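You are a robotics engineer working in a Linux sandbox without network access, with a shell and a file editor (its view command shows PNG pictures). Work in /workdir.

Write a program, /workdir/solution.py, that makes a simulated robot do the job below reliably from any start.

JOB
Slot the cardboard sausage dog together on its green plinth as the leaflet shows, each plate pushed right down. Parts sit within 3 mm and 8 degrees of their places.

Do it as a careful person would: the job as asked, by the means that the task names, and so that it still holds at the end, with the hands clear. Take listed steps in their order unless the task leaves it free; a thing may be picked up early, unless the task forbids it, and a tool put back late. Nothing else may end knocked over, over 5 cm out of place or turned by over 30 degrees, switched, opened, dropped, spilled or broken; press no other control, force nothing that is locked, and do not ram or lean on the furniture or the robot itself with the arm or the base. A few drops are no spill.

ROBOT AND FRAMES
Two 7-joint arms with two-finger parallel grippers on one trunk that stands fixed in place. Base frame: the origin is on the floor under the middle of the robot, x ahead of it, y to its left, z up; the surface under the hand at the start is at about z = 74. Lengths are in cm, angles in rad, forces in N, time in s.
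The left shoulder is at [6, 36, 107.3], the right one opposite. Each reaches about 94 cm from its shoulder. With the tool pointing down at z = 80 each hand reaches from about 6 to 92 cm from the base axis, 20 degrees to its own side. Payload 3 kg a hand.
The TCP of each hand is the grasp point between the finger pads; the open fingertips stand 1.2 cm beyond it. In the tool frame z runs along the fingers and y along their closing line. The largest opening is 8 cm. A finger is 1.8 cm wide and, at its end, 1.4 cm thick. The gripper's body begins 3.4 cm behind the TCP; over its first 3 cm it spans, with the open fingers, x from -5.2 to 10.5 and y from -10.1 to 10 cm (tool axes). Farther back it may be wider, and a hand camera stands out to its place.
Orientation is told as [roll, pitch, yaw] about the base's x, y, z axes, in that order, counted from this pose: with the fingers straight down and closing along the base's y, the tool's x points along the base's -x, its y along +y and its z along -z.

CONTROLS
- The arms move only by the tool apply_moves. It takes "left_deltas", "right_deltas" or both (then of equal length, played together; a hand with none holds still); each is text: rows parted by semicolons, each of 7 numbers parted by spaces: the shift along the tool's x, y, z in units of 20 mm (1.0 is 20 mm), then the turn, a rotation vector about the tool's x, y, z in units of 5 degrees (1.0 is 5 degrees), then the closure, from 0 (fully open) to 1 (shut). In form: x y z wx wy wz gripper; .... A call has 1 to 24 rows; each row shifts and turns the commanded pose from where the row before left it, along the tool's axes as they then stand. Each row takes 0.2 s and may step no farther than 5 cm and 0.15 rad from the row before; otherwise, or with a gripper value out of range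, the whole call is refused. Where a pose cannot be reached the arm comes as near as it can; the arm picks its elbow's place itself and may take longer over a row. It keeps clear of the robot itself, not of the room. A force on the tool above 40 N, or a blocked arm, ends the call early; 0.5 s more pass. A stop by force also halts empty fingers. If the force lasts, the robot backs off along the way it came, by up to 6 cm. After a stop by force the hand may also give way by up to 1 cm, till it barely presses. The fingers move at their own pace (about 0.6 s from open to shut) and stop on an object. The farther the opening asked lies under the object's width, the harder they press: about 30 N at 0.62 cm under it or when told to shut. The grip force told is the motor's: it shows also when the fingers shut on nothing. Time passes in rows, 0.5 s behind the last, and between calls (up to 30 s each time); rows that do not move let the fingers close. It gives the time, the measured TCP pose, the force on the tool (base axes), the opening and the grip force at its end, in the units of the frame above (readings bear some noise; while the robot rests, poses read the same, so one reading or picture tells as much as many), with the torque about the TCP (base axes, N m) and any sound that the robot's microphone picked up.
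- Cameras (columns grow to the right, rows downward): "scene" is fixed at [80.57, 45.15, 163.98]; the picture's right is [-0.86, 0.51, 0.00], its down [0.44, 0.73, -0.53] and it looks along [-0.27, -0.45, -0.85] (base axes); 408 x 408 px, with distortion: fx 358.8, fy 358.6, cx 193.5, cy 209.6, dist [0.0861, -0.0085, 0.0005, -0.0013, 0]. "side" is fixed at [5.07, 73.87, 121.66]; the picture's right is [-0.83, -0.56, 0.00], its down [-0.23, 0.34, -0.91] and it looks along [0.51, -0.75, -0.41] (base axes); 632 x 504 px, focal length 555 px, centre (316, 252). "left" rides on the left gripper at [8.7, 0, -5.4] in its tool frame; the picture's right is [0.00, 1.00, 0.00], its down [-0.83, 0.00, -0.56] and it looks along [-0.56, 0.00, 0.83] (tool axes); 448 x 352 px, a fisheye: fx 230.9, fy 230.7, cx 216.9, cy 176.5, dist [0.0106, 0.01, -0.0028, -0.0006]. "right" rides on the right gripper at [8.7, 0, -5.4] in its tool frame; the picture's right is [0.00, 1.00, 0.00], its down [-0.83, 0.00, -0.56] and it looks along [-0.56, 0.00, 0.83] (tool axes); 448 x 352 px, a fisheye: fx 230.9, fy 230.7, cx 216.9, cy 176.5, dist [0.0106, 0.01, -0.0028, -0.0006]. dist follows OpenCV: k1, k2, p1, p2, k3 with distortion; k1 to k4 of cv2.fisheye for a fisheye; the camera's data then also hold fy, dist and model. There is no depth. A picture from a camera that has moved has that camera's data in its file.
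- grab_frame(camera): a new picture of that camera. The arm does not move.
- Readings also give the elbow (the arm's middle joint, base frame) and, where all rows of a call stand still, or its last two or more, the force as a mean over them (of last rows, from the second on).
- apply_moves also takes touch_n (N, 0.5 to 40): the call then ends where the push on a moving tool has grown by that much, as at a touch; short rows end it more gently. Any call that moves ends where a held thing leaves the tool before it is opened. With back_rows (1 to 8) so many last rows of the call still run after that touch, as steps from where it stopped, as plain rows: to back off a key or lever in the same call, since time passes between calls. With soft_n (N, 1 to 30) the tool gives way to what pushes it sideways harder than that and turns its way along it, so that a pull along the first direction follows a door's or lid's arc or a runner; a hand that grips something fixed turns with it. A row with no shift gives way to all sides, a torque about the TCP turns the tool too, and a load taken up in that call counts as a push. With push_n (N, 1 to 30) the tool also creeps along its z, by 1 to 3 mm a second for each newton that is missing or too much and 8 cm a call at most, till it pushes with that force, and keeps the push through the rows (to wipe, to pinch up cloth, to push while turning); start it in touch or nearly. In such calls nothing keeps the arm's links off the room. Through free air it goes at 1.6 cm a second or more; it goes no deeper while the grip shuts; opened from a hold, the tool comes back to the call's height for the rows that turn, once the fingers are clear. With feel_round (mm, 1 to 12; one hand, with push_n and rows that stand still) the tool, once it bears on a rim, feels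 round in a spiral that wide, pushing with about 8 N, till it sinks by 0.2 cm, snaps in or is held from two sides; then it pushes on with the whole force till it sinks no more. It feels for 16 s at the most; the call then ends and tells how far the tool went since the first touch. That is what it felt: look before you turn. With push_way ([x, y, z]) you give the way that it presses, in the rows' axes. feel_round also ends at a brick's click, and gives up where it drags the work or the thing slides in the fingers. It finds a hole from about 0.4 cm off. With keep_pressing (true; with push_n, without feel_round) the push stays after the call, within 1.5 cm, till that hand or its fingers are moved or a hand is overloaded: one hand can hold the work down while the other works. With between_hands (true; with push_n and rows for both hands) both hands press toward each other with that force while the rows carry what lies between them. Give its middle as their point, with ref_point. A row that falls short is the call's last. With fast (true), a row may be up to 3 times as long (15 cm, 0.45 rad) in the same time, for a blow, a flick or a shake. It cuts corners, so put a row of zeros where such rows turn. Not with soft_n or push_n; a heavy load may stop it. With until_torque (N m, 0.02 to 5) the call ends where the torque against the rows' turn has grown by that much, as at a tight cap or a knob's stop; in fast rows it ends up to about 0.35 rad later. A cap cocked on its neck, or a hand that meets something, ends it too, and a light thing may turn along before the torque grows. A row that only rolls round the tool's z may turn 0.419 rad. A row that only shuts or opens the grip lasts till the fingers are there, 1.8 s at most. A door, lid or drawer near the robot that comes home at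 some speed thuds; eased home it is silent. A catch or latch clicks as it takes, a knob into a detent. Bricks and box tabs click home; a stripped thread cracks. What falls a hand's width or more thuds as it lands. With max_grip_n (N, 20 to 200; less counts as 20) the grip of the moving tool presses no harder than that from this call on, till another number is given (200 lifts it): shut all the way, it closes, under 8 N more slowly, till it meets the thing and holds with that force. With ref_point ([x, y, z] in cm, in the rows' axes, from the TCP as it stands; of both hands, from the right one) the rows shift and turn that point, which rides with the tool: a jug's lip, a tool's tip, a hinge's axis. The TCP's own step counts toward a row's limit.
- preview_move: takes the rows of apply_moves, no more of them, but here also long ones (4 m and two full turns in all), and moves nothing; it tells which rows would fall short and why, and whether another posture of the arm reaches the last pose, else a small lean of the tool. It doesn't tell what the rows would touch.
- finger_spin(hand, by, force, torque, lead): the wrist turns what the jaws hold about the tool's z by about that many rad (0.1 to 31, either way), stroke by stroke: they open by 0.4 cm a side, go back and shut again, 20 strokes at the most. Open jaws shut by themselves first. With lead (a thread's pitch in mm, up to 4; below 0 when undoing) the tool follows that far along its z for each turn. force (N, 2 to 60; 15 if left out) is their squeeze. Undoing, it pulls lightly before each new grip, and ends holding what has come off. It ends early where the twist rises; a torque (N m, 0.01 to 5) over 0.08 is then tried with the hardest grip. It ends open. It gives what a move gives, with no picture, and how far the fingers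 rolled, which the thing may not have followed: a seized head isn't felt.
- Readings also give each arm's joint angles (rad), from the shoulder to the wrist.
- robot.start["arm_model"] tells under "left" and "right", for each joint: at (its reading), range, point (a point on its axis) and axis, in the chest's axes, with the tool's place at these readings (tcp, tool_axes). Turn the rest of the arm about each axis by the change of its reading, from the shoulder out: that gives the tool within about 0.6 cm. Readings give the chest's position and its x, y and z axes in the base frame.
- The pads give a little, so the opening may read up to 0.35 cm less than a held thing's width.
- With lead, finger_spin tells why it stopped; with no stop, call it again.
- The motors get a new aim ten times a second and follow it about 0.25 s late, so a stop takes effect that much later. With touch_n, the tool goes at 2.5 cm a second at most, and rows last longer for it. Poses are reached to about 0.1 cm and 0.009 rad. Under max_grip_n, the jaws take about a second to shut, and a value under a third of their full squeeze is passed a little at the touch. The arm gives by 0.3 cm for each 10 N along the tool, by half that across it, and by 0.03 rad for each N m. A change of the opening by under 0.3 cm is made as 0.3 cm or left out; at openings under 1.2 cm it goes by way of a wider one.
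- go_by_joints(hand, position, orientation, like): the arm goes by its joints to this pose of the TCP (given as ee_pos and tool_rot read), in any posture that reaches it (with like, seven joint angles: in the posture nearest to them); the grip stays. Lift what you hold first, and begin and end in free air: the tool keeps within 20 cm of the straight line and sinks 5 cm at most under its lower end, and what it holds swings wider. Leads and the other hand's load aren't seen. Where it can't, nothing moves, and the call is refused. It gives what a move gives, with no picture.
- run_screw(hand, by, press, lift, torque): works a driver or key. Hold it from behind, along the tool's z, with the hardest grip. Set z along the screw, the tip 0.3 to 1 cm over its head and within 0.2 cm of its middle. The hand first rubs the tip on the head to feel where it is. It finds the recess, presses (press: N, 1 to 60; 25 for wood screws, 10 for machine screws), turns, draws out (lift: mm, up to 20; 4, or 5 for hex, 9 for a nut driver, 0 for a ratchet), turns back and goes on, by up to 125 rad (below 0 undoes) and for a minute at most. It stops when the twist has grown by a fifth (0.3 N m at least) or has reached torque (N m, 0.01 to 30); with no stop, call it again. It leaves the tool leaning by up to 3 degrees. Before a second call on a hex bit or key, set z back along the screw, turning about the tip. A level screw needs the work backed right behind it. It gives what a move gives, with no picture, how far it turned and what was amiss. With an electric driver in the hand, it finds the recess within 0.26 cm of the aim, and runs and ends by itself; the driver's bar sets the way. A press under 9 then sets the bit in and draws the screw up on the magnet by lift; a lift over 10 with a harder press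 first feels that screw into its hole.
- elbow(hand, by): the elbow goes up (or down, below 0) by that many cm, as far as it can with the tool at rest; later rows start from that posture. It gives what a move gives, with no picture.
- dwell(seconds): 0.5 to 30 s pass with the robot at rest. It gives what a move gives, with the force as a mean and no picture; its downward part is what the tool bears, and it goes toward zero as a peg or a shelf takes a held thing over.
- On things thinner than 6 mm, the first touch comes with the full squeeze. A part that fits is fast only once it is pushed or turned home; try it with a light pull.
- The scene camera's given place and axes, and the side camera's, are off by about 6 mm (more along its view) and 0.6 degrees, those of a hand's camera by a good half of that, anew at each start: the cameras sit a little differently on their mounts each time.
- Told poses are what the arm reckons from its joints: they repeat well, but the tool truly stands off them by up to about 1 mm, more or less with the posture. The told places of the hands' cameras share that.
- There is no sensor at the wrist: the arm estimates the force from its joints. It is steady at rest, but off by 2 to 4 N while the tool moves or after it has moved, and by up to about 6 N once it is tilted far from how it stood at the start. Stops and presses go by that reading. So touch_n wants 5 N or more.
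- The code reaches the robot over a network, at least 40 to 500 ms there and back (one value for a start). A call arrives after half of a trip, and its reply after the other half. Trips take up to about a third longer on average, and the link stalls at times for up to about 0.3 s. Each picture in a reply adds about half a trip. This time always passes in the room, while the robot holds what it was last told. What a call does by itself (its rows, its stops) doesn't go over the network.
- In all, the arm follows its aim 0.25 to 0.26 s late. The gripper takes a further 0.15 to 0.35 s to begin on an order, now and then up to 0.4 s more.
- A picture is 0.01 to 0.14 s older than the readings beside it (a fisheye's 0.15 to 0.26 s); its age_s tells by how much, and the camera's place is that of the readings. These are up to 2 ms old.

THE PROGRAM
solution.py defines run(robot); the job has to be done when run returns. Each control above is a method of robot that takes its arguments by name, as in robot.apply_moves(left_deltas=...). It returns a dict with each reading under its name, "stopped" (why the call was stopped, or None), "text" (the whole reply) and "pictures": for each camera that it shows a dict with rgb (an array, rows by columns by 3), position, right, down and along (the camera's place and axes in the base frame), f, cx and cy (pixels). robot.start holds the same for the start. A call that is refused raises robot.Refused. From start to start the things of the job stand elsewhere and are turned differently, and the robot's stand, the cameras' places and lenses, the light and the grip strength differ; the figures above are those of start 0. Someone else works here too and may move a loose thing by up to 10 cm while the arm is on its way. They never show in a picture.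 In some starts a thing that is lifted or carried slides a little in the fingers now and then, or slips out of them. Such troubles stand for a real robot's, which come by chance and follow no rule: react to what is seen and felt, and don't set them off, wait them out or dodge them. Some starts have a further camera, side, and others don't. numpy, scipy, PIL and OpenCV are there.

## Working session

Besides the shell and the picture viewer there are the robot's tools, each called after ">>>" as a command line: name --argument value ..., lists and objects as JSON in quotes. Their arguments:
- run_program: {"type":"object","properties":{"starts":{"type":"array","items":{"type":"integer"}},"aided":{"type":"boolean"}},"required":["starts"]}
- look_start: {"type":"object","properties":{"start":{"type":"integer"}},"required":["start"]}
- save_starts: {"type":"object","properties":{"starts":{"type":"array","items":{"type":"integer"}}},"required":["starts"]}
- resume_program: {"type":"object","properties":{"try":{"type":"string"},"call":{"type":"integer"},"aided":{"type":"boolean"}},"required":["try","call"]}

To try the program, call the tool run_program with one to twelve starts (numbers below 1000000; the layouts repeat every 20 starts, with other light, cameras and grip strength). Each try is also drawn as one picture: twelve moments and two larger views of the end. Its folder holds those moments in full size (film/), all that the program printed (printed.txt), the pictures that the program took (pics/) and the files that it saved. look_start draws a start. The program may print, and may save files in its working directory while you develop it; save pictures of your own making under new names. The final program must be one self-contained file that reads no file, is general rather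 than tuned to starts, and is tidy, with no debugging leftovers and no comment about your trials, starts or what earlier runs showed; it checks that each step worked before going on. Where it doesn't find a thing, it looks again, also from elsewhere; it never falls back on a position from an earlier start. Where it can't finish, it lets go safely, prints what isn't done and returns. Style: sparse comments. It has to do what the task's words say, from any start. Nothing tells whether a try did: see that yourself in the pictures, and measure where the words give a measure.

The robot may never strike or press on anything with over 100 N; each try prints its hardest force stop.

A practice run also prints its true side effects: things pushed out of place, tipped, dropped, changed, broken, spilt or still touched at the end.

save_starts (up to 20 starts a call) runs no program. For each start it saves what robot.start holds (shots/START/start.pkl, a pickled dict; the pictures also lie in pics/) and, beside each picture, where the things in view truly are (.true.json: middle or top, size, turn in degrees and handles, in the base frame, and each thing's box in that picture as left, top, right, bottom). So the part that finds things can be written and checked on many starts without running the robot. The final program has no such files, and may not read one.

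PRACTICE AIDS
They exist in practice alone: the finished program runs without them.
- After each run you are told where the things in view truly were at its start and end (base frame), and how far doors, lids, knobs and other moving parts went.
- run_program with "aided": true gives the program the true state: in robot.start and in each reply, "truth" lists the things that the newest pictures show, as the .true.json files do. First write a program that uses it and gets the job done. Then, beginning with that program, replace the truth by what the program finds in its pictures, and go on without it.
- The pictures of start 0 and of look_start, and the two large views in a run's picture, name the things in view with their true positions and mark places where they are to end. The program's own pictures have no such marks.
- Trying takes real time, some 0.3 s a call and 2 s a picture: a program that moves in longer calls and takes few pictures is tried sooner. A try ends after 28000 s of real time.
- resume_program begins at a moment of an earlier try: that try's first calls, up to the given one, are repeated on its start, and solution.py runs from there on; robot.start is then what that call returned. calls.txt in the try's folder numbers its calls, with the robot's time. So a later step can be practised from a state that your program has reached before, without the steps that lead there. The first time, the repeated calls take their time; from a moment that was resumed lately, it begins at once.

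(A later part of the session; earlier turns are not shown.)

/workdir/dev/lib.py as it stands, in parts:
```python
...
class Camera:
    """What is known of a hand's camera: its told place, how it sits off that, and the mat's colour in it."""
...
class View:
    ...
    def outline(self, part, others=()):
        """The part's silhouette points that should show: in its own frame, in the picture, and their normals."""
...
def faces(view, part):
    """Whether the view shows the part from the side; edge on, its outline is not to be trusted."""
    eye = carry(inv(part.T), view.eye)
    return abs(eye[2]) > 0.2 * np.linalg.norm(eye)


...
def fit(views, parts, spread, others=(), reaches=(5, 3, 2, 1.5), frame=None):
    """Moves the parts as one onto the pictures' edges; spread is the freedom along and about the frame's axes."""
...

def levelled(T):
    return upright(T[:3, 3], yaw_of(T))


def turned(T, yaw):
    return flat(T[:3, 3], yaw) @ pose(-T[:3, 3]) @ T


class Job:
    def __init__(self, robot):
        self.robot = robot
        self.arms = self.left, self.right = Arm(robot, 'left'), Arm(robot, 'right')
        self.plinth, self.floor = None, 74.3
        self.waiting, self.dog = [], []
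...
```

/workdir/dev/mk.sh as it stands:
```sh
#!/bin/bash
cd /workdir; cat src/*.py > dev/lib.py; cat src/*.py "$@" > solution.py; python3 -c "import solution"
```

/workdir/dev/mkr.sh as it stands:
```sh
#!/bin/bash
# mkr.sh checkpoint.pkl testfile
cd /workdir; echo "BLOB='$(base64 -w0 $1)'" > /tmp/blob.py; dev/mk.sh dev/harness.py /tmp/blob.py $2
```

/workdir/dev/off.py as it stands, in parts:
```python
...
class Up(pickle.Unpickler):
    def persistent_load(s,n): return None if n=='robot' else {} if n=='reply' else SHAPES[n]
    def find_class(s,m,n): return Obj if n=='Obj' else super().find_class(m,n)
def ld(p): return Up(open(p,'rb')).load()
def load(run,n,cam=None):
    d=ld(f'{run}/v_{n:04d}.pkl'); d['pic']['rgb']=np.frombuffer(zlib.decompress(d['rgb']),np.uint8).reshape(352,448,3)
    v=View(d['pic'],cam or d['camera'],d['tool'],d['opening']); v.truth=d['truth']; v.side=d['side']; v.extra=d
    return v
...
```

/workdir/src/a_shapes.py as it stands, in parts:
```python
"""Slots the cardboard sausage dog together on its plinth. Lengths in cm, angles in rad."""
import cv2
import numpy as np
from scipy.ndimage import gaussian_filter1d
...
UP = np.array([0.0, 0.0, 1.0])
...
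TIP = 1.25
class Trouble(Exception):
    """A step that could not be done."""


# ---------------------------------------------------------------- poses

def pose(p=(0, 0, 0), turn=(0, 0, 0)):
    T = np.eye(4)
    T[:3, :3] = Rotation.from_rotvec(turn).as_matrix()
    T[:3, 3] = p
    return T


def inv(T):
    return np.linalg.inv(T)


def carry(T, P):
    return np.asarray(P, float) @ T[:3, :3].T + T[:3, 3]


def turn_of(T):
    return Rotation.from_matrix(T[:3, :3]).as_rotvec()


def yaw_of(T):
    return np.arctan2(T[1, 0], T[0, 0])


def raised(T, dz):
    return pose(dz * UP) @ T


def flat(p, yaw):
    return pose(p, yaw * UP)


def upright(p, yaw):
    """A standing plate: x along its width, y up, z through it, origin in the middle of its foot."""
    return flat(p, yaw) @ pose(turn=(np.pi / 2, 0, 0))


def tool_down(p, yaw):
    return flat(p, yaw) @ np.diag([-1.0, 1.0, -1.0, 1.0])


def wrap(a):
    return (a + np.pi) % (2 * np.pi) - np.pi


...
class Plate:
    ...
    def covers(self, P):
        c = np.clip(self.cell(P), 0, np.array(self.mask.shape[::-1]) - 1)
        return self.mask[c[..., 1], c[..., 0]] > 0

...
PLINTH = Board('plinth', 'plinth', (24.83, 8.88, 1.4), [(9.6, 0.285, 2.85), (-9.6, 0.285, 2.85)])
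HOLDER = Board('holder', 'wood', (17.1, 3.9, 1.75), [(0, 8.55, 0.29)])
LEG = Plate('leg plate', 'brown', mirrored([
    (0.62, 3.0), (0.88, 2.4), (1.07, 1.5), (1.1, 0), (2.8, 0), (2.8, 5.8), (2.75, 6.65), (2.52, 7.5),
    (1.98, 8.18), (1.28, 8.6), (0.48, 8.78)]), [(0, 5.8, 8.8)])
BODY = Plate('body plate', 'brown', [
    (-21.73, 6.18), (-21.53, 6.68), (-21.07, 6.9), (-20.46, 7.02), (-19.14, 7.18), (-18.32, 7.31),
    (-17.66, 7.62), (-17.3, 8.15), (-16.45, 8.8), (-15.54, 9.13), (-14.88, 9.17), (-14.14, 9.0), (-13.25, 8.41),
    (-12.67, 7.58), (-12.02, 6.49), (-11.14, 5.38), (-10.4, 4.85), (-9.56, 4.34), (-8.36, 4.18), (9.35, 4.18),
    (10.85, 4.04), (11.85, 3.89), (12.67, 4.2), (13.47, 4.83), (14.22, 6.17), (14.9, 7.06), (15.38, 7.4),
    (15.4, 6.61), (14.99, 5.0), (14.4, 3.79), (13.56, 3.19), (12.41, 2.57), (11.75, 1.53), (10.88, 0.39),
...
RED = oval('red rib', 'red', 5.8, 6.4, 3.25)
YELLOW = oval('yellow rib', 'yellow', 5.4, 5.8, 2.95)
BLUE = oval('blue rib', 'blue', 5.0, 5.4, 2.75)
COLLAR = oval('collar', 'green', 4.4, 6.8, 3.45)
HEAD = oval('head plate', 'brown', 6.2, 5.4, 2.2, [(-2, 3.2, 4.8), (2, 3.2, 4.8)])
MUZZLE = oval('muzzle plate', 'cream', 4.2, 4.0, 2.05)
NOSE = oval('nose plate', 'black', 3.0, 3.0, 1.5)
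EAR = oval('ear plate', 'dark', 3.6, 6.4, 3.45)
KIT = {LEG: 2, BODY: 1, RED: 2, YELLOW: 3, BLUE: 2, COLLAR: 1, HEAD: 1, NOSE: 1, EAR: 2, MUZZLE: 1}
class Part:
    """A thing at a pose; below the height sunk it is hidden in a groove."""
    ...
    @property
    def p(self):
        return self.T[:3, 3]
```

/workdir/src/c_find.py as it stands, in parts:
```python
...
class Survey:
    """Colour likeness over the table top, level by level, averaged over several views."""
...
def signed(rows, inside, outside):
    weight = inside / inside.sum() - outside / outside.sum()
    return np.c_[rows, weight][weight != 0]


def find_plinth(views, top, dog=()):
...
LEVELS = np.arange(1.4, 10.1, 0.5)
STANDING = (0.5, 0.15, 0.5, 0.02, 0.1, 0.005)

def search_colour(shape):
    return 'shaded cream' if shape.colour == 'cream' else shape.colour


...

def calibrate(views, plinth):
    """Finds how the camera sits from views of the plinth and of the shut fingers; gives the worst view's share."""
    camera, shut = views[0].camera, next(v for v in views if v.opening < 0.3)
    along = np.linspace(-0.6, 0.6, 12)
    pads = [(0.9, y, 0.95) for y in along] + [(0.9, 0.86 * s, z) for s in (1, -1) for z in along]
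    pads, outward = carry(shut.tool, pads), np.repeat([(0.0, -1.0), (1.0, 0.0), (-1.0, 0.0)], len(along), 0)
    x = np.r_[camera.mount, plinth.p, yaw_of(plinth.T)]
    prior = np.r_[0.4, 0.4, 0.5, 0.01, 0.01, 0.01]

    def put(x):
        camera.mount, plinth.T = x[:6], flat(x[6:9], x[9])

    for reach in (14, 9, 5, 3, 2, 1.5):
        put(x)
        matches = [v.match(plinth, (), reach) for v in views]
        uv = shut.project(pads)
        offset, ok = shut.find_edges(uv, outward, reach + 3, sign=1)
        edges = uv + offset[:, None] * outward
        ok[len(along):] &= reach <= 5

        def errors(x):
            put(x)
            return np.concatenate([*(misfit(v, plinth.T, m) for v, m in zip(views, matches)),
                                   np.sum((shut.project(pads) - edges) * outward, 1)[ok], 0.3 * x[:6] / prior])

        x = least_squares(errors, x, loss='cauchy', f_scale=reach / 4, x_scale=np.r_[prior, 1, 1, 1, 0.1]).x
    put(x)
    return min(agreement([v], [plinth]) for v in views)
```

```bash
cd /workdir && python3 - <<'E'
p='src/c_find.py'; s=open(p).read()
a=s.index("def search_colour("); b=s.index("def calibrate(")
s=s[:a]+'''def coloured_places(survey, shape, yaws, count):
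    """Where the colour of a standing plate fills its outline and not the ring around it."""
    step = 0.9 if shape is BODY else 0.4
    xs = np.arange(shape.low[0] - 1, shape.outline[:, 0].max() + 1.2, step)
    x, level = (a.ravel() for a in np.meshgrid(xs, np.arange(len(LEVELS))))
    ring = np.linspace(0, 2 * np.pi, 12, endpoint=False)
    P, ring = np.c_[x, LEVELS[level] - 0.4][:, None], np.c_[np.cos(ring), np.sin(ring)]
    inside = shape.covers(P + 0.2 * ring).all(1)
    outside = shape.covers(P + 1.0 * ring).any(1) & ~shape.covers(P + 0.45 * ring).any(1)
    return survey.best(shape.colour, signed(np.c_[x, 0 * x, level], inside, outside), yaws, count)


def vacant_places(plates):
    """Places in the racks that are not accounted for: the fourth corners of three neighbouring plates."""
    taken, out = [p.p for p in plates], []
    for plate in plates:
        near = [q - plate.p for q in taken[:len(plates)] if 3 < np.linalg.norm(q - plate.p) < 10]
        for u, w in combinations(near, 2):
            p = plate.p + u + w
            if abs(u @ w) < 10 and all(np.linalg.norm(p - q) > 3 for q in taken):
                taken.append(p)
                out.append((0, *p[:2], yaw_of(plate.T)))
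    return out


def confirm(views, shape, places, foot, count, others):
    """Up to count plates of a shape whose outlines show at the given places (score, x, y, yaw)."""
    ranked, found = [], []
    for score, x, y, yaw in places:
        part = Part(shape, upright((x, y, foot), yaw), sunk=1.2)
        near = sorted((v for v in views if faces(v, part) and len(v.outline(part)[0]) > 20),
                      key=lambda v: np.linalg.norm(v.eye - part.p))[:3]
        if near and (seen := fit(near, [part], STANDING, others, (3, 2, 1.5))) > 0.6:
            ranked.append((score + seen, part))
    for _, part in sorted(ranked, key=lambda r: -r[0]):
        if len(found) < count and all(np.linalg.norm((part.p - o.p)[:2]) > 2.5 for o in [*others, *found]):
            found.append(part)
    return found


'''+s[b:]
open(p,'w').write(s)
p='src/a_shapes.py'; s=open(p).read()
s=s.replace("import cv2\n","from itertools import combinations, product\n\nimport cv2\n",1)
s=s.replace('''    """A step that could not be done."""
''','''    """A step that could not be done."""


class Dropped(Trouble):
    """The plate is not where it was held or put."""
''')
s=s.replace('''def wrap(a):''','''def levelled(T):
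    return upright(T[:3, 3], yaw_of(T))


def shifted(T, d):
    return pose(d) @ T


def turned(T, yaw):
    return flat(T[:3, 3], yaw) @ pose(-T[:3, 3]) @ T


def wrap(a):''')
s=s.replace('''    def p(self):
        return self.T[:3, 3]
''','''    def p(self):
        return self.T[:3, 3]

    @property
    def rim(self):
        return carry(self.T, np.pad(self.shape.rim[::3], ((0, 0), (0, 1))))
''')
open(p,'w').write(s)
E
cat > src/d_arm.py <<'E'


# ---------------------------------------------------------------- moving

class Arm:
    REACH = 69.5

    def __init__(self, robot, side):
        self.robot, self.side = robot, side
        self.sign = 1 if side == 'left' else -1
        self.read(robot.start)
        self.camera = Camera(robot.start['pictures'][side], self.T)
        self.aim = self.T
        self.closure = float(np.clip(1 - self.opening / 8, 0, 1))
        self.shoulder = np.array(robot.start['arm_model'][side]['point'][0]) + robot.start['chest position']
        self.load = None

    def read(self, reply):
        self.T = tool_down(reply[self.side + '_ee_pos'], 0)
        self.T[:3, :3] = Rotation.from_euler('xyz', reply[self.side + '_tool_rot']).as_matrix() @ self.T[:3, :3]
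        self.opening = reply[self.side + '_gripper_width']
        self.stop = reply.get('stopped') or next((key for key in reply if 'out of reach' in key), None)
        self.force = np.array(reply[self.side + '_contact_force'])  # DBG

    @property
    def p(self):
        return self.T[:3, 3]

    def stretch(self, T):
        """How far the wrist would be from the shoulder; the arm is straight at 72."""
        d = carry(inv(T), self.shoulder) + 20.7 * UP
        return np.hypot(d[2], np.hypot(d[0], d[1]) - 8.8)

    def steps(self, goals, stride):
        """Poses from the present aim through the goals; the wrist turns the way that its joint allows."""
        T, out = self.aim, []
        middle = -self.sign * 1.1
        for goal in goals:
            a, b = (middle + wrap(yaw_of(X) + np.pi - middle) for X in (T, goal))
            lean = turn_of(inv(T) @ pose(turn=(a - b) * UP) @ goal)
            shift = goal[:3, 3] - T[:3, 3]
            n = int(max(np.linalg.norm(shift) / stride, (abs(b - a) + np.linalg.norm(lean)) / 0.14)) + 1
            for k in np.arange(1, n + 1) / n:
                X = pose(turn=k * (b - a) * UP) @ T @ pose(turn=k * lean)
                X[:3, 3] = T[:3, 3] + k * shift
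                out.append(X)
            T = goal
        return out

    def move(self, *goals, stride=4.0, rest=0, **options):
        """Goes through the goals; tells whether it got there without a stop."""
        path = self.steps(goals, stride)
        path += [path[-1] if path else self.aim] * rest
        for i in range(0, len(path), 24):
            rows = []
            for T in path[i:i + 24]:
                d = inv(self.aim) @ T
                rows.append(' '.join(f'{v:.5f}' for v in (*d[:3, 3] / 2, *np.degrees(turn_of(d)) / 5, self.closure)))
                self.aim = T
            self.read(self.robot.apply_moves(**{self.side + '_deltas': '; '.join(rows)}, **options))
            if self.stop:
                self.aim = self.T
            if self.load and (self.opening < 0.2 or 'left the tool' in str(self.stop)):
                part, self.load = self.load, None
                part.T = self.T @ part.held
                raise Dropped(f'the {part.shape.name} slipped out of the fingers', part)
            if self.stop:
                return False
        return True

    def go(self, *goals, **options):
        if not self.move(*goals, **options):
            raise Trouble(f'the {self.side} arm was stopped: {self.stop}')

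    def settle(self, goal, point=(0, 0, 0)):
        """Brings a point of the tool to where the goal has it, against the play in the joints."""
        for _ in range(5):
            error = carry(goal, point) - carry(self.T, point)
            twist = turn_of(inv(self.T) @ goal)
            if np.linalg.norm(error[:2]) < 0.03 and abs(error[2]) < 0.15 and np.linalg.norm(twist) < 0.008:
                break
            twist *= 0.6 * (np.linalg.norm(twist) > 0.006)
            self.go(shifted(self.aim @ pose(point, twist) @ pose(-np.array(point)), 0.6 * error))
        self.aim = goal
        self.settled = (_, error, turn_of(inv(self.T) @ goal))  # DBG

    def set_opening(self, width, **options):
        self.closure = 1 - width / 8
        if width:
            self.load = None
        self.move(rest=2, **options)

    def look(self):
        picture = self.robot.grab_frame(camera=self.side)['pictures'][self.side]
        if self.load:
            self.load.T = self.T @ self.load.held
        return View(picture, self.camera, self.T, self.opening)
E
cat > src/e_job.py <<'E'


# ---------------------------------------------------------------- the job

FLIP = pose(turn=(0, np.pi, 0))
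# how a plate is held: the fingers' offset from its middle, and how far they reach down over it
HOLDS = {LEG: (0, 3.0), BODY: (-1.2, 2.8), RED: (0, 2.15), YELLOW: (0, 1.85), BLUE: (0, 1.65), COLLAR: (1.4, 2.6),
         HEAD: (0, 2.2), MUZZLE: (1.35, 2.0), NOSE: (1.35, 1.4), EAR: (0, 1.7)}


def grip_of(shape):
    """The tool's pose in the frame of the plate that it holds."""
    offset, depth = HOLDS[shape]
    top = 4.2 if shape is BODY else shape.height
    grip = pose((offset, top - depth + TIP, 0), (np.pi / 2, 0, 0))
    return FLIP @ grip if shape is BODY else grip


class Seat:
    """A plate's place on its host, and the heights above it at which the plate meets something on the way down.

    It is caught at stops[0] if it is off along its width, at stops[1] if it is off through its thickness and at
    stops[2] if both. At release the fingers have to let go; they then press on it, aside from its middle.
    """

    def __init__(self, shape, host, place, stops, release=0.0, aside=0.0):
        self.shape, self.host, self.place = shape, host, place
        self.stops, self.release, self.aside = stops, release, aside


def crossing(shape, host, slot, release, aside=0.0):
    x, end, mouth = host.slots[slot]
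    depth = shape.slots[0][1]
    return Seat(shape, host, pose((x, end - depth, 0), (0, -np.pi / 2, 0)),
                (depth, mouth - end, depth + mouth - end), release, aside)


SEATS = [
    *(Seat(LEG, PLINTH, upright((x, 0, -1.0), -np.pi / 2), (1.0, 1.0, 1.0)) for x in (-9.6, 9.6)),
    Seat(BODY, PLINTH, upright((0, 0, 2.8), 0), (2.0, 3.0, 5.0)),
    *(crossing(shape, BODY, 6 + k, 1.65 if k < 2 else 1.25)
      for k, shape in enumerate((RED, YELLOW, RED, YELLOW, BLUE, YELLOW, BLUE))),
    crossing(COLLAR, BODY, 3, 0.4, -1.1),
    crossing(HEAD, BODY, 2, 1.85),
    crossing(MUZZLE, BODY, 1, 0.4, 1.0),
    crossing(NOSE, BODY, 0, 0.35),
    crossing(EAR, HEAD, 1, 1.15),
    crossing(EAR, HEAD, 2, 1.15),
]
LAST_RIB = SEATS[9]
OVERHANGING = SEATS[10:]


class Job:
    def __init__(self, robot):
        self.arms = self.left, self.right = Arm(robot, 'left'), Arm(robot, 'right')
        self.floor = 74.3
        self.plinth = self.holder = None
        self.waiting, self.dog = [], {}
        self.steadied = False

    @property
    def plates(self):
        return [*self.waiting, *self.dog.values()]

    def other(self, arm):
        return self.right if arm is self.left else self.left

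    def host(self, seat):
        return next(p for p in (self.plinth, self.holder, *self.dog.values()) if p and p.shape is seat.host)

    def target(self, seat):
        return self.host(seat).T @ seat.place

    # ------------------------------------------------------------ getting about

    def height_between(self, arm, a, b):
        """The tool height at which the hand and its load pass over everything between two places."""
        if not self.plates:
            return self.floor + 15
        P = np.vstack([p.rim for p in self.plates])
        way = (b - a)[:2]
        along = np.clip((P - a)[:, :2] @ way / (way @ way + 1e-9), 0, 1)
        distance = np.linalg.norm((P - a)[:, :2] - np.outer(along, way), axis=1)
        zones = [(12.5, -2.0), (arm.opening / 2 + 3.5, TIP + 1.5)]
        if arm.load:
            Q = Part(arm.load.shape, arm.load.held).rim
            zones.append((np.hypot(Q[:, 0], Q[:, 1]).max() + 1.5, Q[:, 2].max() + 2.2))
        return max(P[distance < radius, 2].max(initial=self.floor + 1.8) + above for radius, above in zones)

    def travel(self, arm, goal, **options):
        here, there = arm.aim[:3, 3], goal[:3, 3]
        z = self.height_between(arm, here, there)
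        corners = [raised(T, z - T[2, 3]) for T in (arm.aim, goal) if T[2, 3] < z - 0.05]
        if here[2] > z and there[2] < z - 0.05:
            corners = corners[-1:]
        arm.go(*corners, goal, **options)

    def view_from(self, arm, goal):
        self.travel(arm, goal, rest=1)
        return arm.look()

    def park(self, arm):
        spot = tool_down((50, arm.sign * 38 + 4, self.floor + 22), -arm.sign * 0.8)
        if arm is self.right and self.steadied:
            self.steadied = False
            arm.go(raised(arm.aim, 3), stride=1)
        if np.linalg.norm(arm.p - spot[:3, 3]) > 1:
            self.travel(arm, spot)

    def make_way_for(self, arm):
        if arm is self.right and self.steadied:
            self.steadied = False
            arm.go(raised(arm.aim, 3), stride=1)
        if not self.steadied:
            self.park(self.other(arm))

    # ------------------------------------------------------------ looking round

    def overview(self, arm, shift=0.0):
        """Views of one rack and of the holder."""
        x, y, top = self.plinth.p
        spots = ((x - 10, y + 29 * arm.sign), (x - 24, y + 29 * arm.sign), (44, y + 8 * arm.sign))
        return [self.view_from(arm, tool_down((px + shift, py - arm.sign * shift, top + 17), 0)) for px, py in spots]

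    def locate_plinth(self):
        for x, y, z in ((46, 28, 27.5), (56, 20, 27.5), (50, 16, 34)):
            views = [self.view_from(arm, tool_down((x, arm.sign * y + 4, self.floor + z), 0)) for arm in self.arms]
            plinth = find_plinth(views, self.floor + PLINTH.size[2], self.plates)
            if plinth:
                return plinth
        raise Trouble('the plinth was not found')

    def survey(self):
        self.plinth = self.locate_plinth()
        views, tops = [], []
        for arm in self.arms:
            views += self.overview(arm)
            shots = views[-1:]
            x, y, top = self.plinth.p
            way = (self.plinth.p - arm.shoulder)[:2]
            over = arm.shoulder[:2] + way * min(1, 73 / np.linalg.norm(way))
            for yaw, z in ((-1.57, 17), (-0.8, 14), (0.8, 14)):
                shots.append(self.view_from(arm, tool_down((*over, top + z), yaw * arm.sign)))
            arm.closure = 1
            shots.append(self.view_from(arm, tool_down((x - 6, y, top + 7), 0)))
            arm.closure = 0.75
            seen = calibrate(shots, self.plinth)
            note('cal', seen, arm.camera.mount, self.plinth.p)  # DBG
            truth(arm, self.plinth)  # DBG
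            tops.append(self.plinth.p[2])
            self.park(arm)
        self.floor = np.mean(tops) - PLINTH.size[2]
        self.take_stock(views)
        note(len(self.waiting), 'parts', [s.name for s, n in KIT.items() if sum(p.shape is s for p in self.waiting) < n])  # DBG

    def take_stock(self, views):
        """Adds the plates that are still unaccounted for and that the views show standing in grooves."""
        missing = {s: n - sum(p.shape is s for p in self.plates) for s, n in KIT.items()}
        survey = Survey(views, self.floor + LEVELS, {s.colour for s, n in missing.items() if n})
        for shape, count in missing.items():
            if not count:
                continue
            if shape is MUZZLE:  # it has nearly the colour of the rack
                places = vacant_places([p for p in self.waiting if p.shape is not BODY])
            else:
                yaws = np.radians(np.arange(-102, -77, 2 if shape is BODY else 6))
                places = coloured_places(survey, shape, yaws, count + 5)
            foot = self.floor + (0.6 if shape is BODY else 0.4)
            self.waiting += confirm(views, shape, places, foot, count, self.plates)

    def measure(self, view, seat, load):
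        """Refines the pose of a seat's host in a view from above it."""
        host, others = self.host(seat), [*self.plates, load]
        group = [self.plinth, *self.dog.values()] if host.shape in (PLINTH, BODY) else [host]
        before = host.T
        if isinstance(host.shape, Board):
            host.T = flat((*host.p[:2], self.floor + host.shape.size[2]), yaw_of(host.T))
            seen = fit([view], [host], (0.3, 0.3, 0.04, 0.001, 0.001, 0.03), others)
        elif host.shape is BODY:
            host.T = upright((*host.p[:2], self.floor + 4.2), yaw_of(host.T))
            seen = fit([view], [host], (0.3, 0.04, 0.3, 0.004, 0.03, 0.002), others)
        else:
            seen = fit([view], [host], (0.03, 0.02, 0.03, 0.01, 0.06, 0.015), others, frame=host.T @ pose((0, 2.2, 0)))
        for part in group:
            if part is not host:
                part.T = host.T @ inv(before) @ part.T
        note('  measure', host.shape.name, round(seen, 2), (inv(before) @ host.T)[:3, 3], turn_of(inv(before) @ host.T) * 57.3)  # DBG
        truth(None, host)  # DBG
        return seen

    # ------------------------------------------------------------ handling

    def take(self, arm, part):
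        """Draws a plate out of its groove."""
        shape = part.shape
        self.make_way_for(arm)
        grip = grip_of(shape)
        if shape is not BODY and part.T[1, 0] * arm.sign < 0:
            part.T = part.T @ FLIP
        arm.closure = 0.75
        x, y, _ = (part.T @ grip)[:3, 3]
        ahead, z = wrap(2 * yaw_of(part.T) + np.pi) / 2, self.floor + 11.7
        views = []
        for yaw in (0.6, -0.6):
            spot = tool_down((x - 3, y, z), ahead + arm.sign * yaw)
            views.append(self.view_from(arm, raised(spot, max(self.height_between(arm, *[spot[:3, 3]] * 2) - z, 0))))
        before = part.T  # DBG
        seen = fit(views, [part], (0.3, 0.1, 0.3, 0.015, 0.04, 0.003), self.plates, frame=part.T @ pose((0, 0.5, 0)))
        note('take', arm.side, shape.name, round(seen, 2), (inv(before) @ part.T)[:3, 3], turn_of(inv(before) @ part.T) * 57.3)  # DBG
        truth(arm, part)  # DBG
        if seen < 0.5:
            raise Dropped(f'the {shape.name} is not where it stood', part)
        goal = levelled(part.T) @ grip
        arm.go(raised(goal, arm.aim[2, 3] - goal[2, 3]))
        arm.go(raised(goal, 3), goal, stride=1.5)
        arm.settle(goal)
        arm.set_opening(0)
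        if not 0.25 < arm.opening < 0.6:
            arm.set_opening(2)
            raise Dropped(f'the fingers missed the {shape.name}', part)
        part.held = inv(grip)
        part.held[[0, 2], 3] = (inv(arm.T) @ levelled(part.T))[[0, 2], 3]
        if shape is BODY and not self.holder:
            self.holder = Part(HOLDER, flat((*part.p[:2], self.floor + HOLDER.size[2]), yaw_of(part.T)))
        self.waiting.remove(part)
        arm.load, part.sunk = part, 0
        # rocking it keeps the plate from wedging in the groove and lifting the rack
        start, swing = arm.aim, 0.005 if shape is BODY else 0.018
        arm.go(*(raised(turned(start, swing * (-1) ** k), 0.18 * k) for k in range(7) for _ in range(3)),
               raised(start, 1.5), raised(start, 2.2), raised(start, 3))

    def sink(self, arm, goal, seat, start):
        """Lowers the held plate from a height above its seat; gives the height at which it ends."""
        if arm.move(raised(goal, start), stride=0.5, touch_n=8):
            arm.settle(raised(goal, start), arm.load.held[:3, 3])
            note('    settled', arm.settled)  # DBG
            gap(arm, self.host(seat), seat)  # DBG
            arm.move(raised(goal, seat.release or -0.3), stride=0.4, touch_n=7)
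        note('    sink', round(arm.p[2] - goal[2, 3], 2), 'of', seat.release, seat.stops, arm.force, arm.stop)  # DBG
        return arm.p[2] - goal[2, 3]

    def insert(self, arm, seat):
        """Lowers the held plate into its seat; where it is caught, it is lifted a little and tried beside that."""
        part = arm.load
        entry, free = seat.stops[2], min(seat.stops) - 0.3
        for _ in range(3):
            view = self.view_from(arm, raised(self.target(seat) @ inv(part.held), entry + 2.2))
            if self.measure(view, seat, part) < 0.35:
                raise Trouble(f'the {seat.host.name} is not where it stood')
            goal = levelled(self.target(seat)) @ inv(part.held)
            height = self.sink(arm, goal, seat, entry + 0.3)
            tries = self.offsets(seat, height)
            while height > free and tries:
                trial = shifted(goal, self.target(seat)[:3, :3] @ tries.pop(0))
                arm.go(raised(arm.aim, height + 0.4 - arm.aim[2, 3] + goal[2, 3]), stride=0.5)
                reached = self.sink(arm, trial, seat, height + 0.4)
                if reached < height - 0.4:
                    goal, height, tries = trial, reached, self.offsets(seat, reached)
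            if height <= free:
                return
            arm.go(raised(arm.aim, entry + 2.2 - height), stride=0.5)
        raise Trouble(f'the {part.shape.name} does not go into its slot')

    @staticmethod
    def offsets(seat, height):
        ways = [way for way, stop in zip(((1, 0, 0), (0, 0, 1)), seat.stops) if abs(height - stop) < 0.3]
        ways = ways or [(0, 0, 1), (1, 0, 0)]
        return [step * np.array(way) for size in (0.12, 0.24) for way in ways for step in (size, -size)]

    def let_go(self, arm, seat):
        part = arm.load
        if not seat.release:
            arm.go(raised(arm.aim, arm.p[2] - arm.aim[2, 3]))
        arm.set_opening(0.95)
        part.T = self.target(seat)
        arm.go(raised(arm.aim, HOLDS[part.shape][1] + 0.8), stride=0.7)
        return part

    def press(self, arm, part, aside=0.0, quarter=0.0):
        """Presses on a plate's top with the shut fingers; gives how far above its place that is."""
        top = turned(levelled(part.T) @ pose((0, part.shape.height + TIP, aside), (np.pi / 2, 0, 0)), quarter)
        above = raised(top, max(1.2, min(arm.aim[2, 3] - top[2, 3], 3)))
        arm.closure = 1
        if np.linalg.norm(arm.p - above[:3, 3]) > 2.5:
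            self.travel(arm, above)
        else:
            arm.go(above, rest=2)
        arm.move(raised(top, 0.5), raised(top, 0.2), raised(top, -0.1), raised(top, -0.4), stride=0.5, touch_n=12)
        note('  press', part.shape.name, round(arm.p[2] - top[2, 3], 2), arm.force, arm.stop)  # DBG
        return arm.p[2] - top[2, 3]

    def steady(self):
        """The right hand bears on the last rib, so that work on the overhanging head does not tip the dog."""
        if not self.steadied:
            self.make_way_for(self.right)
            self.press(self.right, self.dog[LAST_RIB], quarter=np.pi / 2)
            self.steadied = True

    def gap_to_racks(self, T):
        """How far the dog on a plinth at T stays from the middle of any plate that has to be taken beside it."""
        spine = carry(T, [(x, 0, 0) for x in np.linspace(-21.7, 15.4, 40)])
        gaps = [9]
        for part in self.waiting:
            if part.shape not in (LEG, BODY):
                Q = carry(inv(part.T), spine)
                gaps += list(Q[abs(Q[:, 2]) < 11.5, 0] * np.sign(carry(inv(part.T), T[:3, 3])[0]))
        return min(gaps)

    def make_room(self, arm, seat):
        """Slides the plinth by the leg in it, by little, if the dog would stand in the way of the hands."""
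        def cost(T, shift, yaw):
            strain = max(a.stretch(T @ s.place @ grip_of(s.shape)) for a, s in zip(self.arms, SEATS))
            return 20 * max(5.7 - self.gap_to_racks(T), 0) + 20 * max(strain - 67, 0) + abs(shift) + 20 * abs(yaw)

        before = self.plinth.T
        options = [(turned(shifted(before, (0, shift, 0)), yaw), shift, yaw)
                   for shift, yaw in product(np.arange(-4.25, 4.3, 0.25), np.radians(np.arange(-24, 25, 4)))]
        best, shift, yaw = min(options, key=lambda option: cost(*option))
        note('room', round(self.gap_to_racks(before), 2), shift, np.degrees(yaw), round(self.gap_to_racks(best), 2))  # DBG
        if self.gap_to_racks(before) > 5.4:
            return
        start = raised(arm.aim, arm.p[2] - arm.aim[2, 3] + 0.15)
        end = best @ inv(before) @ start
        arm.go(start, *(turned(shifted(start, k * (end - start)[:3, 3]), k * yaw) for k in np.linspace(0.1, 1, 10)),
               stride=0.6)
        self.plinth.T = best
        arm.go(*(raised(turned(end, 0.018 * (-1) ** k), 0.2 * k) for k in range(5) for _ in range(3)),
               raised(end, 1.5), raised(end, 3))
        self.insert(arm, seat)

    def relay(self, arm):
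        """Stands the held plate in the empty holder, where either hand can take it."""
        yaw = 0 if arm is self.right else np.pi
        seats = [Seat(arm.load.shape, HOLDER, upright((x, 0, -1.15), yaw), (1.15,) * 3) for x in (-4, 0, 4)]
        dog = np.vstack([p.rim for p in self.dog.values()])

        def room(seat):
            T = self.target(seat)
            strain = max(a.stretch(T @ grip_of(seat.shape)) for a in self.arms)
            return min(np.linalg.norm((dog - T[:3, 3])[:, :2], axis=1).min(), 12) - max(strain - 64, 0)

        seat = max(seats, key=room)
        self.insert(arm, seat)
        part = self.let_go(arm, seat)
        part.sunk = 1.3
        self.waiting.append(part)

    def fetch(self, seat):
        """Gives the arm that holds a plate for the seat."""
        goal = raised(self.target(seat) @ grip_of(seat.shape), 4)
        able = [self.left] if seat in OVERHANGING or seat.shape is BODY else self.arms
        able = [arm for arm in able if arm.stretch(goal) < Arm.REACH]
        parts = [p for p in self.waiting if p.shape is seat.shape]
        if not able or not parts:
            raise Trouble(f'no {seat.shape.name} was found' if able else 'the dog is out of reach')
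        near = min(able, key=lambda a: a.stretch(goal))
        part = max(parts, key=lambda p: near.sign * p.p[1])
        side = part.p[1] - self.plinth.p[1]
        arm = near if abs(side) < 14 else self.left if side > 0 else self.right
        if arm not in able:
            self.take(arm, part)
            self.relay(arm)
            arm = near
        if seat in OVERHANGING:
            self.steady()
        self.take(arm, part)
        return arm

    def fill(self, seat):
        arm = self.fetch(seat)
        self.insert(arm, seat)
        if not self.dog:
            self.make_room(arm, seat)
        part = self.dog[seat] = self.let_go(arm, seat)
        if seat.release:
            height = self.press(arm, part, seat.aside)
            arm.go(raised(arm.aim, 2), stride=1)
            if not -0.25 < height < 0.25:
                note('BAD HEIGHT')  # DBG
        truth(arm, part, '  final')  # DBG

    def build(self):
        if not self.waiting:
            self.survey()
            checkpoint(self)  # DBG
        for seat in SEATS:
            if seat not in self.dog:
                self.fill(seat)
                checkpoint(self)  # DBG
        for arm in self.arms:
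            self.park(arm)
E
cat > dev/harness.py <<'E'

import pickle,time,base64,zlib,copyreg,io,traceback
np.set_printoptions(precision=2,suppress=True,linewidth=200)
SHAPES={s.name:s for s in (*KIT,PLINTH,HOLDER)}
class Proxy:
    def __init__(s,r,n=0): s.r=r; s.n=n; s.start=r.start; s.Refused=r.Refused; s.truth={}; s.t=0
    def __getattr__(s,k):
        f=getattr(s.r,k)
        def g(**kw):
            s.n+=1; out=f(**kw); s.t=out.get('t',s.t)
            if out.get('truth'): s.truth=out['truth']
            if out.get('sound'): print('   SOUND',s.n,out['sound'],file=LOG,flush=True)
            return out
        return g
PX=None; VIEWS=[]; LOG=None
def note(*a): print(f'[{PX.n} {PX.t:.0f}s]',*[round(x,2) if isinstance(x,float) else x for x in a],file=LOG,flush=True)
class Pk(pickle.Pickler):
    def persistent_id(s,o):
        if isinstance(o,(Plate,Board)): return o.name
        if isinstance(o,Proxy): return 'robot'
        if isinstance(o,Seat) and o in SEATS: return f'seat{SEATS.index(o)}'
        return None
    def reducer_override(s,o):
        if type(o).__name__ in('Job','Arm','Camera','Part','View'): return (Obj,(type(o).__name__,),o.__dict__)
        return NotImplemented
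def Obj(n): return object.__new__(globals()[n])
class Up(pickle.Unpickler):
    def persistent_load(s,n): return PX if n=='robot' else SEATS[int(n[4:])] if n[:4]=='seat' else SHAPES[n]
    def find_class(s,m,n): return Obj if n=='Obj' else super().find_class(m,n)
def dump(o,name):
    import sys,types
    m=sys.modules.setdefault(Obj.__module__,types.ModuleType(Obj.__module__)); m.Obj=Obj
    with open(name,'wb') as f: Pk(f).dump(o)
def checkpoint(J): dump((J,PX.n),f'ck_{PX.n:04d}.pkl'); note('checkpoint',len(J.dog))
def restore(robot,blob):
    global PX,LOG
    LOG=open('log.txt','w'); PX=Proxy(robot); J,PX.n=Up(io.BytesIO(base64.b64decode(blob))).load()
    for a in J.arms: a.read(robot.start)
    return J
def begin(robot):
    global PX,LOG
    if 'BLOB' in globals(): return restore(robot,BLOB)
    LOG=open('log.txt','w'); PX=Proxy(robot); return Job(PX)
_look=Arm.look
def look(arm):
    v=_look(arm)
    dump(dict(pic={**v.picture,'rgb':None},rgb=zlib.compress(np.asarray(v.picture['rgb'],np.uint8).tobytes()),tool=v.tool,opening=v.opening,side=arm.side,truth=PX.truth,camera=v.camera),f'v_{PX.n:04d}.pkl')
    return v
Arm.look=look
def true_of(part,T=None):
    sh=part.shape
    if not PX.truth or sh is HOLDER: return None,None
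    mid=(0,0,-.7) if sh is PLINTH else (*((sh.outline.min(0)+sh.outline.max(0))/2),0)
    c=carry(part.T if T is None else T,mid); ts=[t for t in PX.truth if sh.name in t['name']]
    if not ts: return None,None
    t=min(ts,key=lambda t:np.linalg.norm(t['centre']-c))
    return t,t['centre']-c
def truth(arm,part,label='  true-est'):
    t,d=true_of(part)
    if t: note(label,part.shape.name,d,'dyaw',round((t['yaw']-np.degrees(yaw_of(part.T))+90)%180-90,1),'tilt',t['tilt'])
def gap(arm,host,seat):
    t,d=true_of(arm.load,arm.T@arm.load.held); th,dh=true_of(host)
    if t and th: note('    held true-est',d,'tilt',t['tilt'],'minus host',d-dh)
E
cat > dev/t_full.py <<'E'

def run(robot):
    J=begin(robot)
    try:
        J.build(); print('DONE',PX.n,PX.t)
    except Exception as e:
        note('EXC',repr(e),traceback.format_exc()[-600:]); print('FAILED at',len(J.dog),PX.n,repr(e)[:120])
        checkpoint(J)
        for t in PX.truth: note(t)
E
sed -i "s/return None if n=='robot' else {} if n=='reply' else SHAPES\[n\]/return None if n=='robot' else {} if n=='reply' else SEATS[int(n[4:])] if n[:4]=='seat' else SHAPES[n]/" dev/off.py
dev/mk.sh dev/harness.py dev/t_full.py && cat > /tmp/h.py <<'E'
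import sys; sys.path.insert(0,'dev')
from off import *
import time
J,n=ld('runs/012_start0/ck_0034.pkl')
vs=[load('runs/012_start0',n,J.left.camera) for n in (6,8,10)]+[load('runs/012_start0',n,J.right.camera) for n in (21,23,25)]
J.waiting=[];J.dog={};t=time.time(); J.take_stock(vs); print(time.time()-t)
for p in J.waiting: print(p.shape.name,p.p)
print(J.gap_to_racks(J.plinth.T))
for s in SEATS: print(s.shape.name,s.stops,s.release)
E
python3 /tmp/h.py
```

```text
4.599889039993286
leg plate [ 70.016 -21.067  75.083]
leg plate [69.925 36.862 75.083]
body plate [49.125  0.408 75.247]
red rib [ 62.587 -29.92   74.873]
red rib [62.366 27.99  74.973]
yellow rib [ 55.088 -29.942  74.971]
yellow rib [54.903 27.957 74.96 ]
yellow rib [ 47.733 -30.002  74.908]
blue rib [ 47.671 -21.18   74.896]
blue rib [ 55.054 -21.134  74.907]
collar [62.322 36.811 74.976]
head plate [69.499 28.025 74.974]
nose plate [47.449 36.764 74.937]
ear plate [ 62.43  -21.115  74.971]
ear plate [54.875 36.79  74.933]
muzzle plate [47.475 27.937 75.   ]
4.770287596680024
leg plate (1.0, 1.0, 1.0) 0.0
leg plate (1.0, 1.0, 1.0) 0.0
body plate (2.0, 3.0, 5.0) 0.0
red rib (3.25, 2.0, 5.25) 1.65
yellow rib (2.95, 2.0, 4.95) 1.65
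red rib (3.25, 2.0, 5.25) 1.25
yellow rib (2.95, 2.0, 4.95) 1.25
blue rib (2.75, 2.0, 4.75) 1.25
yellow rib (2.95, 2.0, 4.95) 1.25
blue rib (2.75, 2.0, 4.75) 1.25
collar (3.45, 2.1699999999999995, 5.620000000000001) 0.4
head plate (2.2, 2.6100000000000003, 4.810000000000001) 1.85
muzzle plate (2.05, 1.33, 3.379999999999999) 0.4
nose plate (1.5, 0.8799999999999999, 2.38) 0.35
ear plate (3.45, 1.5999999999999996, 5.05) 1.15
ear plate (3.45, 1.5999999999999996, 5.05) 1.15
```

```bash
cd /workdir && python3 - <<'E'
p='src/e_job.py'; s=open(p).read()
s=s.replace("entry, free = seat.stops[2], min(seat.stops) - 0.3","entry, free = seat.stops[2], max(min(seat.stops) - 0.3, seat.release + 0.2)")
s=s.replace("side = part.p[1] - self.plinth.p[1]","side = part.p[1] - self.middle")
s=s.replace("        self.take_stock(views)\n","        self.take_stock(views)\n        self.middle = np.mean([f(p.p[1] for p in self.waiting) for f in (min, max)])\n")
s=s.replace("        self.floor = 74.3\n","        self.floor, self.middle = 74.3, 0.0\n")
open(p,'w').write(s)
E
dev/mk.sh dev/harness.py dev/t_full.py
```

```text
(no output)
```

>>> run_program --starts '[1,4,6,9]' --aided true

```text
start 1: the program ran to its end; ended at 756 s after 441 calls; force stops 0; side effects: sausage rib is still touched; sausage ear is still touched; picture: runs/016_start1/film.png
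truly, at the start (base frame, cm): green plinth middle [63.2, 3.3, 75.3], turned -93.0 degrees; body plate middle [48.4, 6.3, 79.8], turned -93.0 degrees; leg plate middle [70.9, 38.3, 79.4], turned -93.0 degrees; leg plate middle [67.5, -19.6, 79.4], turned -93.0 degrees; red rib middle [63.0, 29.9, 78.2], turned -93.0 degrees; yellow rib middle [55.6, 30.4, 77.9], turned -93.0 degrees; red rib middle [59.6, -28.0, 78.2], turned -93.0 degrees; yellow rib middle [52.2, -27.5, 77.9], turned -93.0 degrees; blue rib middle [45.3, -18.3, 77.7], turned -93.0 degrees; yellow rib middle [44.8, -27.1, 77.9], turned -93.0 degrees; blue rib middle [52.7, -18.7, 77.7], turned -93.0 degrees; green collar middle [63.5, 38.7, 78.4], turned -93.0 degrees; head plate middle [70.4, 29.5, 77.7], turned -93.0 degrees; muzzle plate middle [48.2, 30.8, 77.0], turned -93.0 degrees; nose plate middle [48.7, 39.6, 76.5], turned -93.0 degrees; ear plate middle [56.1, 39.2, 78.2], turned -93.0 degrees
truly, at the end (base frame, cm): green plinth middle [63.2, 2.3, 75.3], turned -93.0 degrees; body plate middle [63.5, 5.5, 83.4], turned -93.0 degrees; leg plate middle [63.8, 12.0, 79.4], turned -3.0 degrees; leg plate middle [62.8, -7.2, 79.4], turned 177.0 degrees; red rib middle [63.7, 9.6, 81.0], turned -3.0 degrees; yellow rib middle [63.6, 7.2, 81.0], turned -3.0 degrees; red rib middle [63.4, 4.8, 81.0], turned 177.0 degrees; yellow rib middle [63.0, -2.4, 81.0], turned 177.0 degrees; blue rib middle [63.0, -4.8, 81.0], turned 177.0 degrees; yellow rib middle [63.3, 2.4, 81.0], turned 177.0 degrees; blue rib middle [63.2, 0.0, 81.0], turned 177.0 degrees; green collar middle [63.9, 14.4, 82.8], turned -3.0 degrees; head plate middle [64.1, 17.2, 85.9], turned -3.0 degrees; muzzle plate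 middle [64.3, 20.4, 84.9], turned -3.0 degrees; nose plate middle [64.4, 22.8, 85.2], turned -3.0 degrees; ear plate middle [66.2, 17.1, 86.1], turned -93.0 degrees
FAILED at 15 441 Trouble('the left arm was stopped: left hand out of reach, approached as far as the arm can')

start 4: the program ran to its end; ended at 700 s after 430 calls; force stops 0; side effects: sausage rib is still touched; picture: runs/016_start4/film.png
truly, at the start (base frame, cm): green plinth middle [61.5, 7.3, 75.3], turned 80.0 degrees; body plate middle [47.2, 4.4, 79.8], turned -91.0 degrees; leg plate middle [68.2, 37.5, 79.4], turned -91.0 degrees; leg plate middle [67.5, -20.5, 79.4], turned -91.0 degrees; red rib middle [60.7, 28.7, 78.2], turned -91.0 degrees; yellow rib middle [53.3, 28.8, 77.9], turned -91.0 degrees; red rib middle [60.0, -29.3, 78.2], turned -91.0 degrees; yellow rib middle [52.6, -29.2, 77.9], turned -91.0 degrees; blue rib middle [45.3, -20.3, 77.7], turned -91.0 degrees; yellow rib middle [45.2, -29.1, 77.9], turned -91.0 degrees; blue rib middle [52.7, -20.4, 77.7], turned -91.0 degrees; green collar middle [60.8, 37.5, 78.4], turned -91.0 degrees; head plate middle [68.1, 28.7, 77.7], turned -91.0 degrees; muzzle plate middle [45.9, 28.9, 77.0], turned -91.0 degrees; nose plate middle [46.0, 37.7, 76.5], turned -91.0 degrees; ear plate middle [53.4, 37.6, 78.2], turned -91.0 degrees
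truly, at the end (base frame, cm): green plinth middle [61.6, 3.2, 75.3], turned 64.0 degrees; body plate middle [63.6, 5.4, 83.5], turned -116.0 degrees; leg plate middle [66.0, 11.5, 79.6], turned -25.0 degrees; leg plate middle [57.7, -5.8, 79.4], turned 155.0 degrees; red rib middle [65.1, 9.2, 81.2], turned -26.0 degrees; yellow rib middle [64.1, 7.1, 81.2], turned -26.0 degrees; red rib middle [63.0, 4.9, 81.1], turned 154.0 degrees; yellow rib middle [59.9, -1.6, 81.1], turned 154.0 degrees; blue rib middle [60.9, 0.6, 81.1], turned 154.0 degrees; yellow rib middle [62.0, 2.8, 81.1], turned 154.0 degrees; blue rib middle [58.9, -3.8, 81.0], turned 157.0 degrees; green collar middle [67.4, 13.5, 83.0], turned -26.0 degrees; head plate middle [68.9, 15.8, 86.2], turned -25.0 degrees; muzzle plate middle [70.1, 18.7, 85.2], turned -26.0 degrees; nose plate middle [71.2, 20.9, 85.5], turned -26.0 degrees; ear plate middle [70.7, 14.9, 86.2], turned -116.0 degrees
FAILED at 15 430 Trouble('the left arm was stopped: left hand out of reach, approached as far as the arm can')

start 6: the program ran to its end; ended at 479 s after 301 calls; force stops 0; side effects: sausage rib is still touched; sausage collar is still touched; picture: runs/016_start6/film.png
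truly, at the start (base frame, cm): green plinth middle [61.0, -4.3, 75.3], turned -52.0 degrees; body plate middle [45.7, 0.4, 79.8], turned -88.0 degrees; leg plate middle [64.8, 34.6, 79.4], turned -88.0 degrees; leg plate middle [67.3, -23.4, 79.4], turned -88.0 degrees; red rib middle [57.8, 25.5, 78.2], turned -88.0 degrees; yellow rib middle [50.4, 25.2, 77.9], turned -88.0 degrees; red rib middle [60.3, -32.5, 78.2], turned -88.0 degrees; yellow rib middle [52.9, -32.8, 77.9], turned -88.0 degrees; blue rib middle [45.1, -24.3, 77.7], turned -88.0 degrees; yellow rib middle [45.5, -33.1, 77.9], turned -88.0 degrees; blue rib middle [52.5, -24.0, 77.7], turned -88.0 degrees; green collar middle [57.5, 34.3, 78.4], turned -88.0 degrees; head plate middle [65.2, 25.8, 77.7], turned -88.0 degrees; muzzle plate middle [43.0, 24.9, 77.0], turned -88.0 degrees; nose plate middle [42.7, 33.6, 76.5], turned -88.0 degrees; ear plate middle [50.1, 34.0, 78.2], turned -88.0 degrees
truly, at the end (base frame, cm): green plinth middle [61.0, -4.3, 75.3], turned -52.0 degrees; body plate middle [59.1, -1.9, 83.4], turned -52.0 degrees; leg plate middle [55.1, 3.2, 79.4], turned 38.0 degrees; leg plate middle [67.0, -11.8, 79.4], turned -142.0 degrees; red rib middle [56.6, 1.3, 81.0], turned 38.0 degrees; yellow rib middle [64.0, -8.0, 81.0], turned 38.0 degrees; red rib middle [59.6, -2.4, 81.0], turned -141.0 degrees; yellow rib middle [61.0, -4.3, 81.0], turned -142.0 degrees; blue rib middle [62.6, -6.2, 81.0], turned -142.0 degrees; yellow rib middle [58.1, -0.5, 81.0], turned -142.0 degrees; blue rib middle [65.5, -9.9, 81.0], turned -142.0 degrees; green collar middle [53.7, 6.0, 93.6], turned 34.0 degrees; head plate middle [65.3, 25.8, 77.7], turned -88.0 degrees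; muzzle plate middle [43.1, 24.9, 77.0], turned -88.0 degrees; nose plate middle [42.7, 33.7, 76.5], turned -88.0 degrees; ear plate middle [50.1, 34.0, 78.2], turned -88.0 degrees
FAILED at 10 301 Trouble('the left arm was stopped: left hand out of reach, approached as far as the arm can')

start 9: the program ran to its end; ended at 767 s after 487 calls; force stops 0; side effects: none; picture: runs/016_start9/film.png
truly, at the start (base frame, cm): green plinth middle [67.6, 13.9, 75.3], turned -87.0 degrees; body plate middle [52.5, 15.2, 79.8], turned -87.0 degrees; leg plate middle [71.4, 49.5, 79.4], turned -87.0 degrees; leg plate middle [74.4, -8.4, 79.4], turned -87.0 degrees; red rib middle [64.4, 40.3, 78.2], turned -87.0 degrees; yellow rib middle [57.0, 39.9, 77.9], turned -87.0 degrees; red rib middle [67.5, -17.6, 78.2], turned -87.0 degrees; yellow rib middle [60.1, -18.0, 77.9], turned -87.0 degrees; blue rib middle [52.2, -9.6, 77.7], turned -87.0 degrees; yellow rib middle [52.7, -18.4, 77.9], turned -87.0 degrees; blue rib middle [59.6, -9.2, 77.7], turned -87.0 degrees; green collar middle [64.0, 49.1, 78.4], turned -87.0 degrees; head plate middle [71.8, 40.7, 77.7], turned -87.0 degrees; muzzle plate middle [49.7, 39.6, 77.0], turned -87.0 degrees; nose plate middle [49.2, 48.3, 76.5], turned -87.0 degrees; ear plate middle [56.6, 48.7, 78.2], turned -87.0 degrees
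truly, at the end (base frame, cm): green plinth middle [67.7, 13.1, 75.3], turned -87.0 degrees; body plate middle [67.6, 16.3, 83.4], turned -87.0 degrees; leg plate middle [67.3, 22.7, 79.4], turned 3.0 degrees; leg plate middle [68.2, 3.6, 79.4], turned -177.0 degrees; red rib middle [67.4, 20.3, 81.0], turned 3.0 degrees; yellow rib middle [67.5, 17.9, 81.0], turned 3.0 degrees; red rib middle [67.6, 15.6, 81.0], turned 3.0 degrees; yellow rib middle [67.8, 13.2, 81.0], turned 3.0 degrees; blue rib middle [68.1, 6.0, 81.0], turned -178.0 degrees; yellow rib middle [68.0, 8.4, 81.0], turned -177.0 degrees; blue rib middle [67.9, 10.8, 81.0], turned -177.0 degrees; green collar middle [67.1, 25.1, 82.8], turned 3.0 degrees; head plate middle [67.0, 27.9, 85.9], turned 3.0 degrees; muzzle plate middle [66.9, 31.1, 84.9], turned 3.0 degrees; nose plate middle [66.8, 33.5, 85.2], turned 3.0 degrees; ear plate middle [69.0, 28.0, 86.2], turned -87.0 degrees
DONE 487 766.8
```

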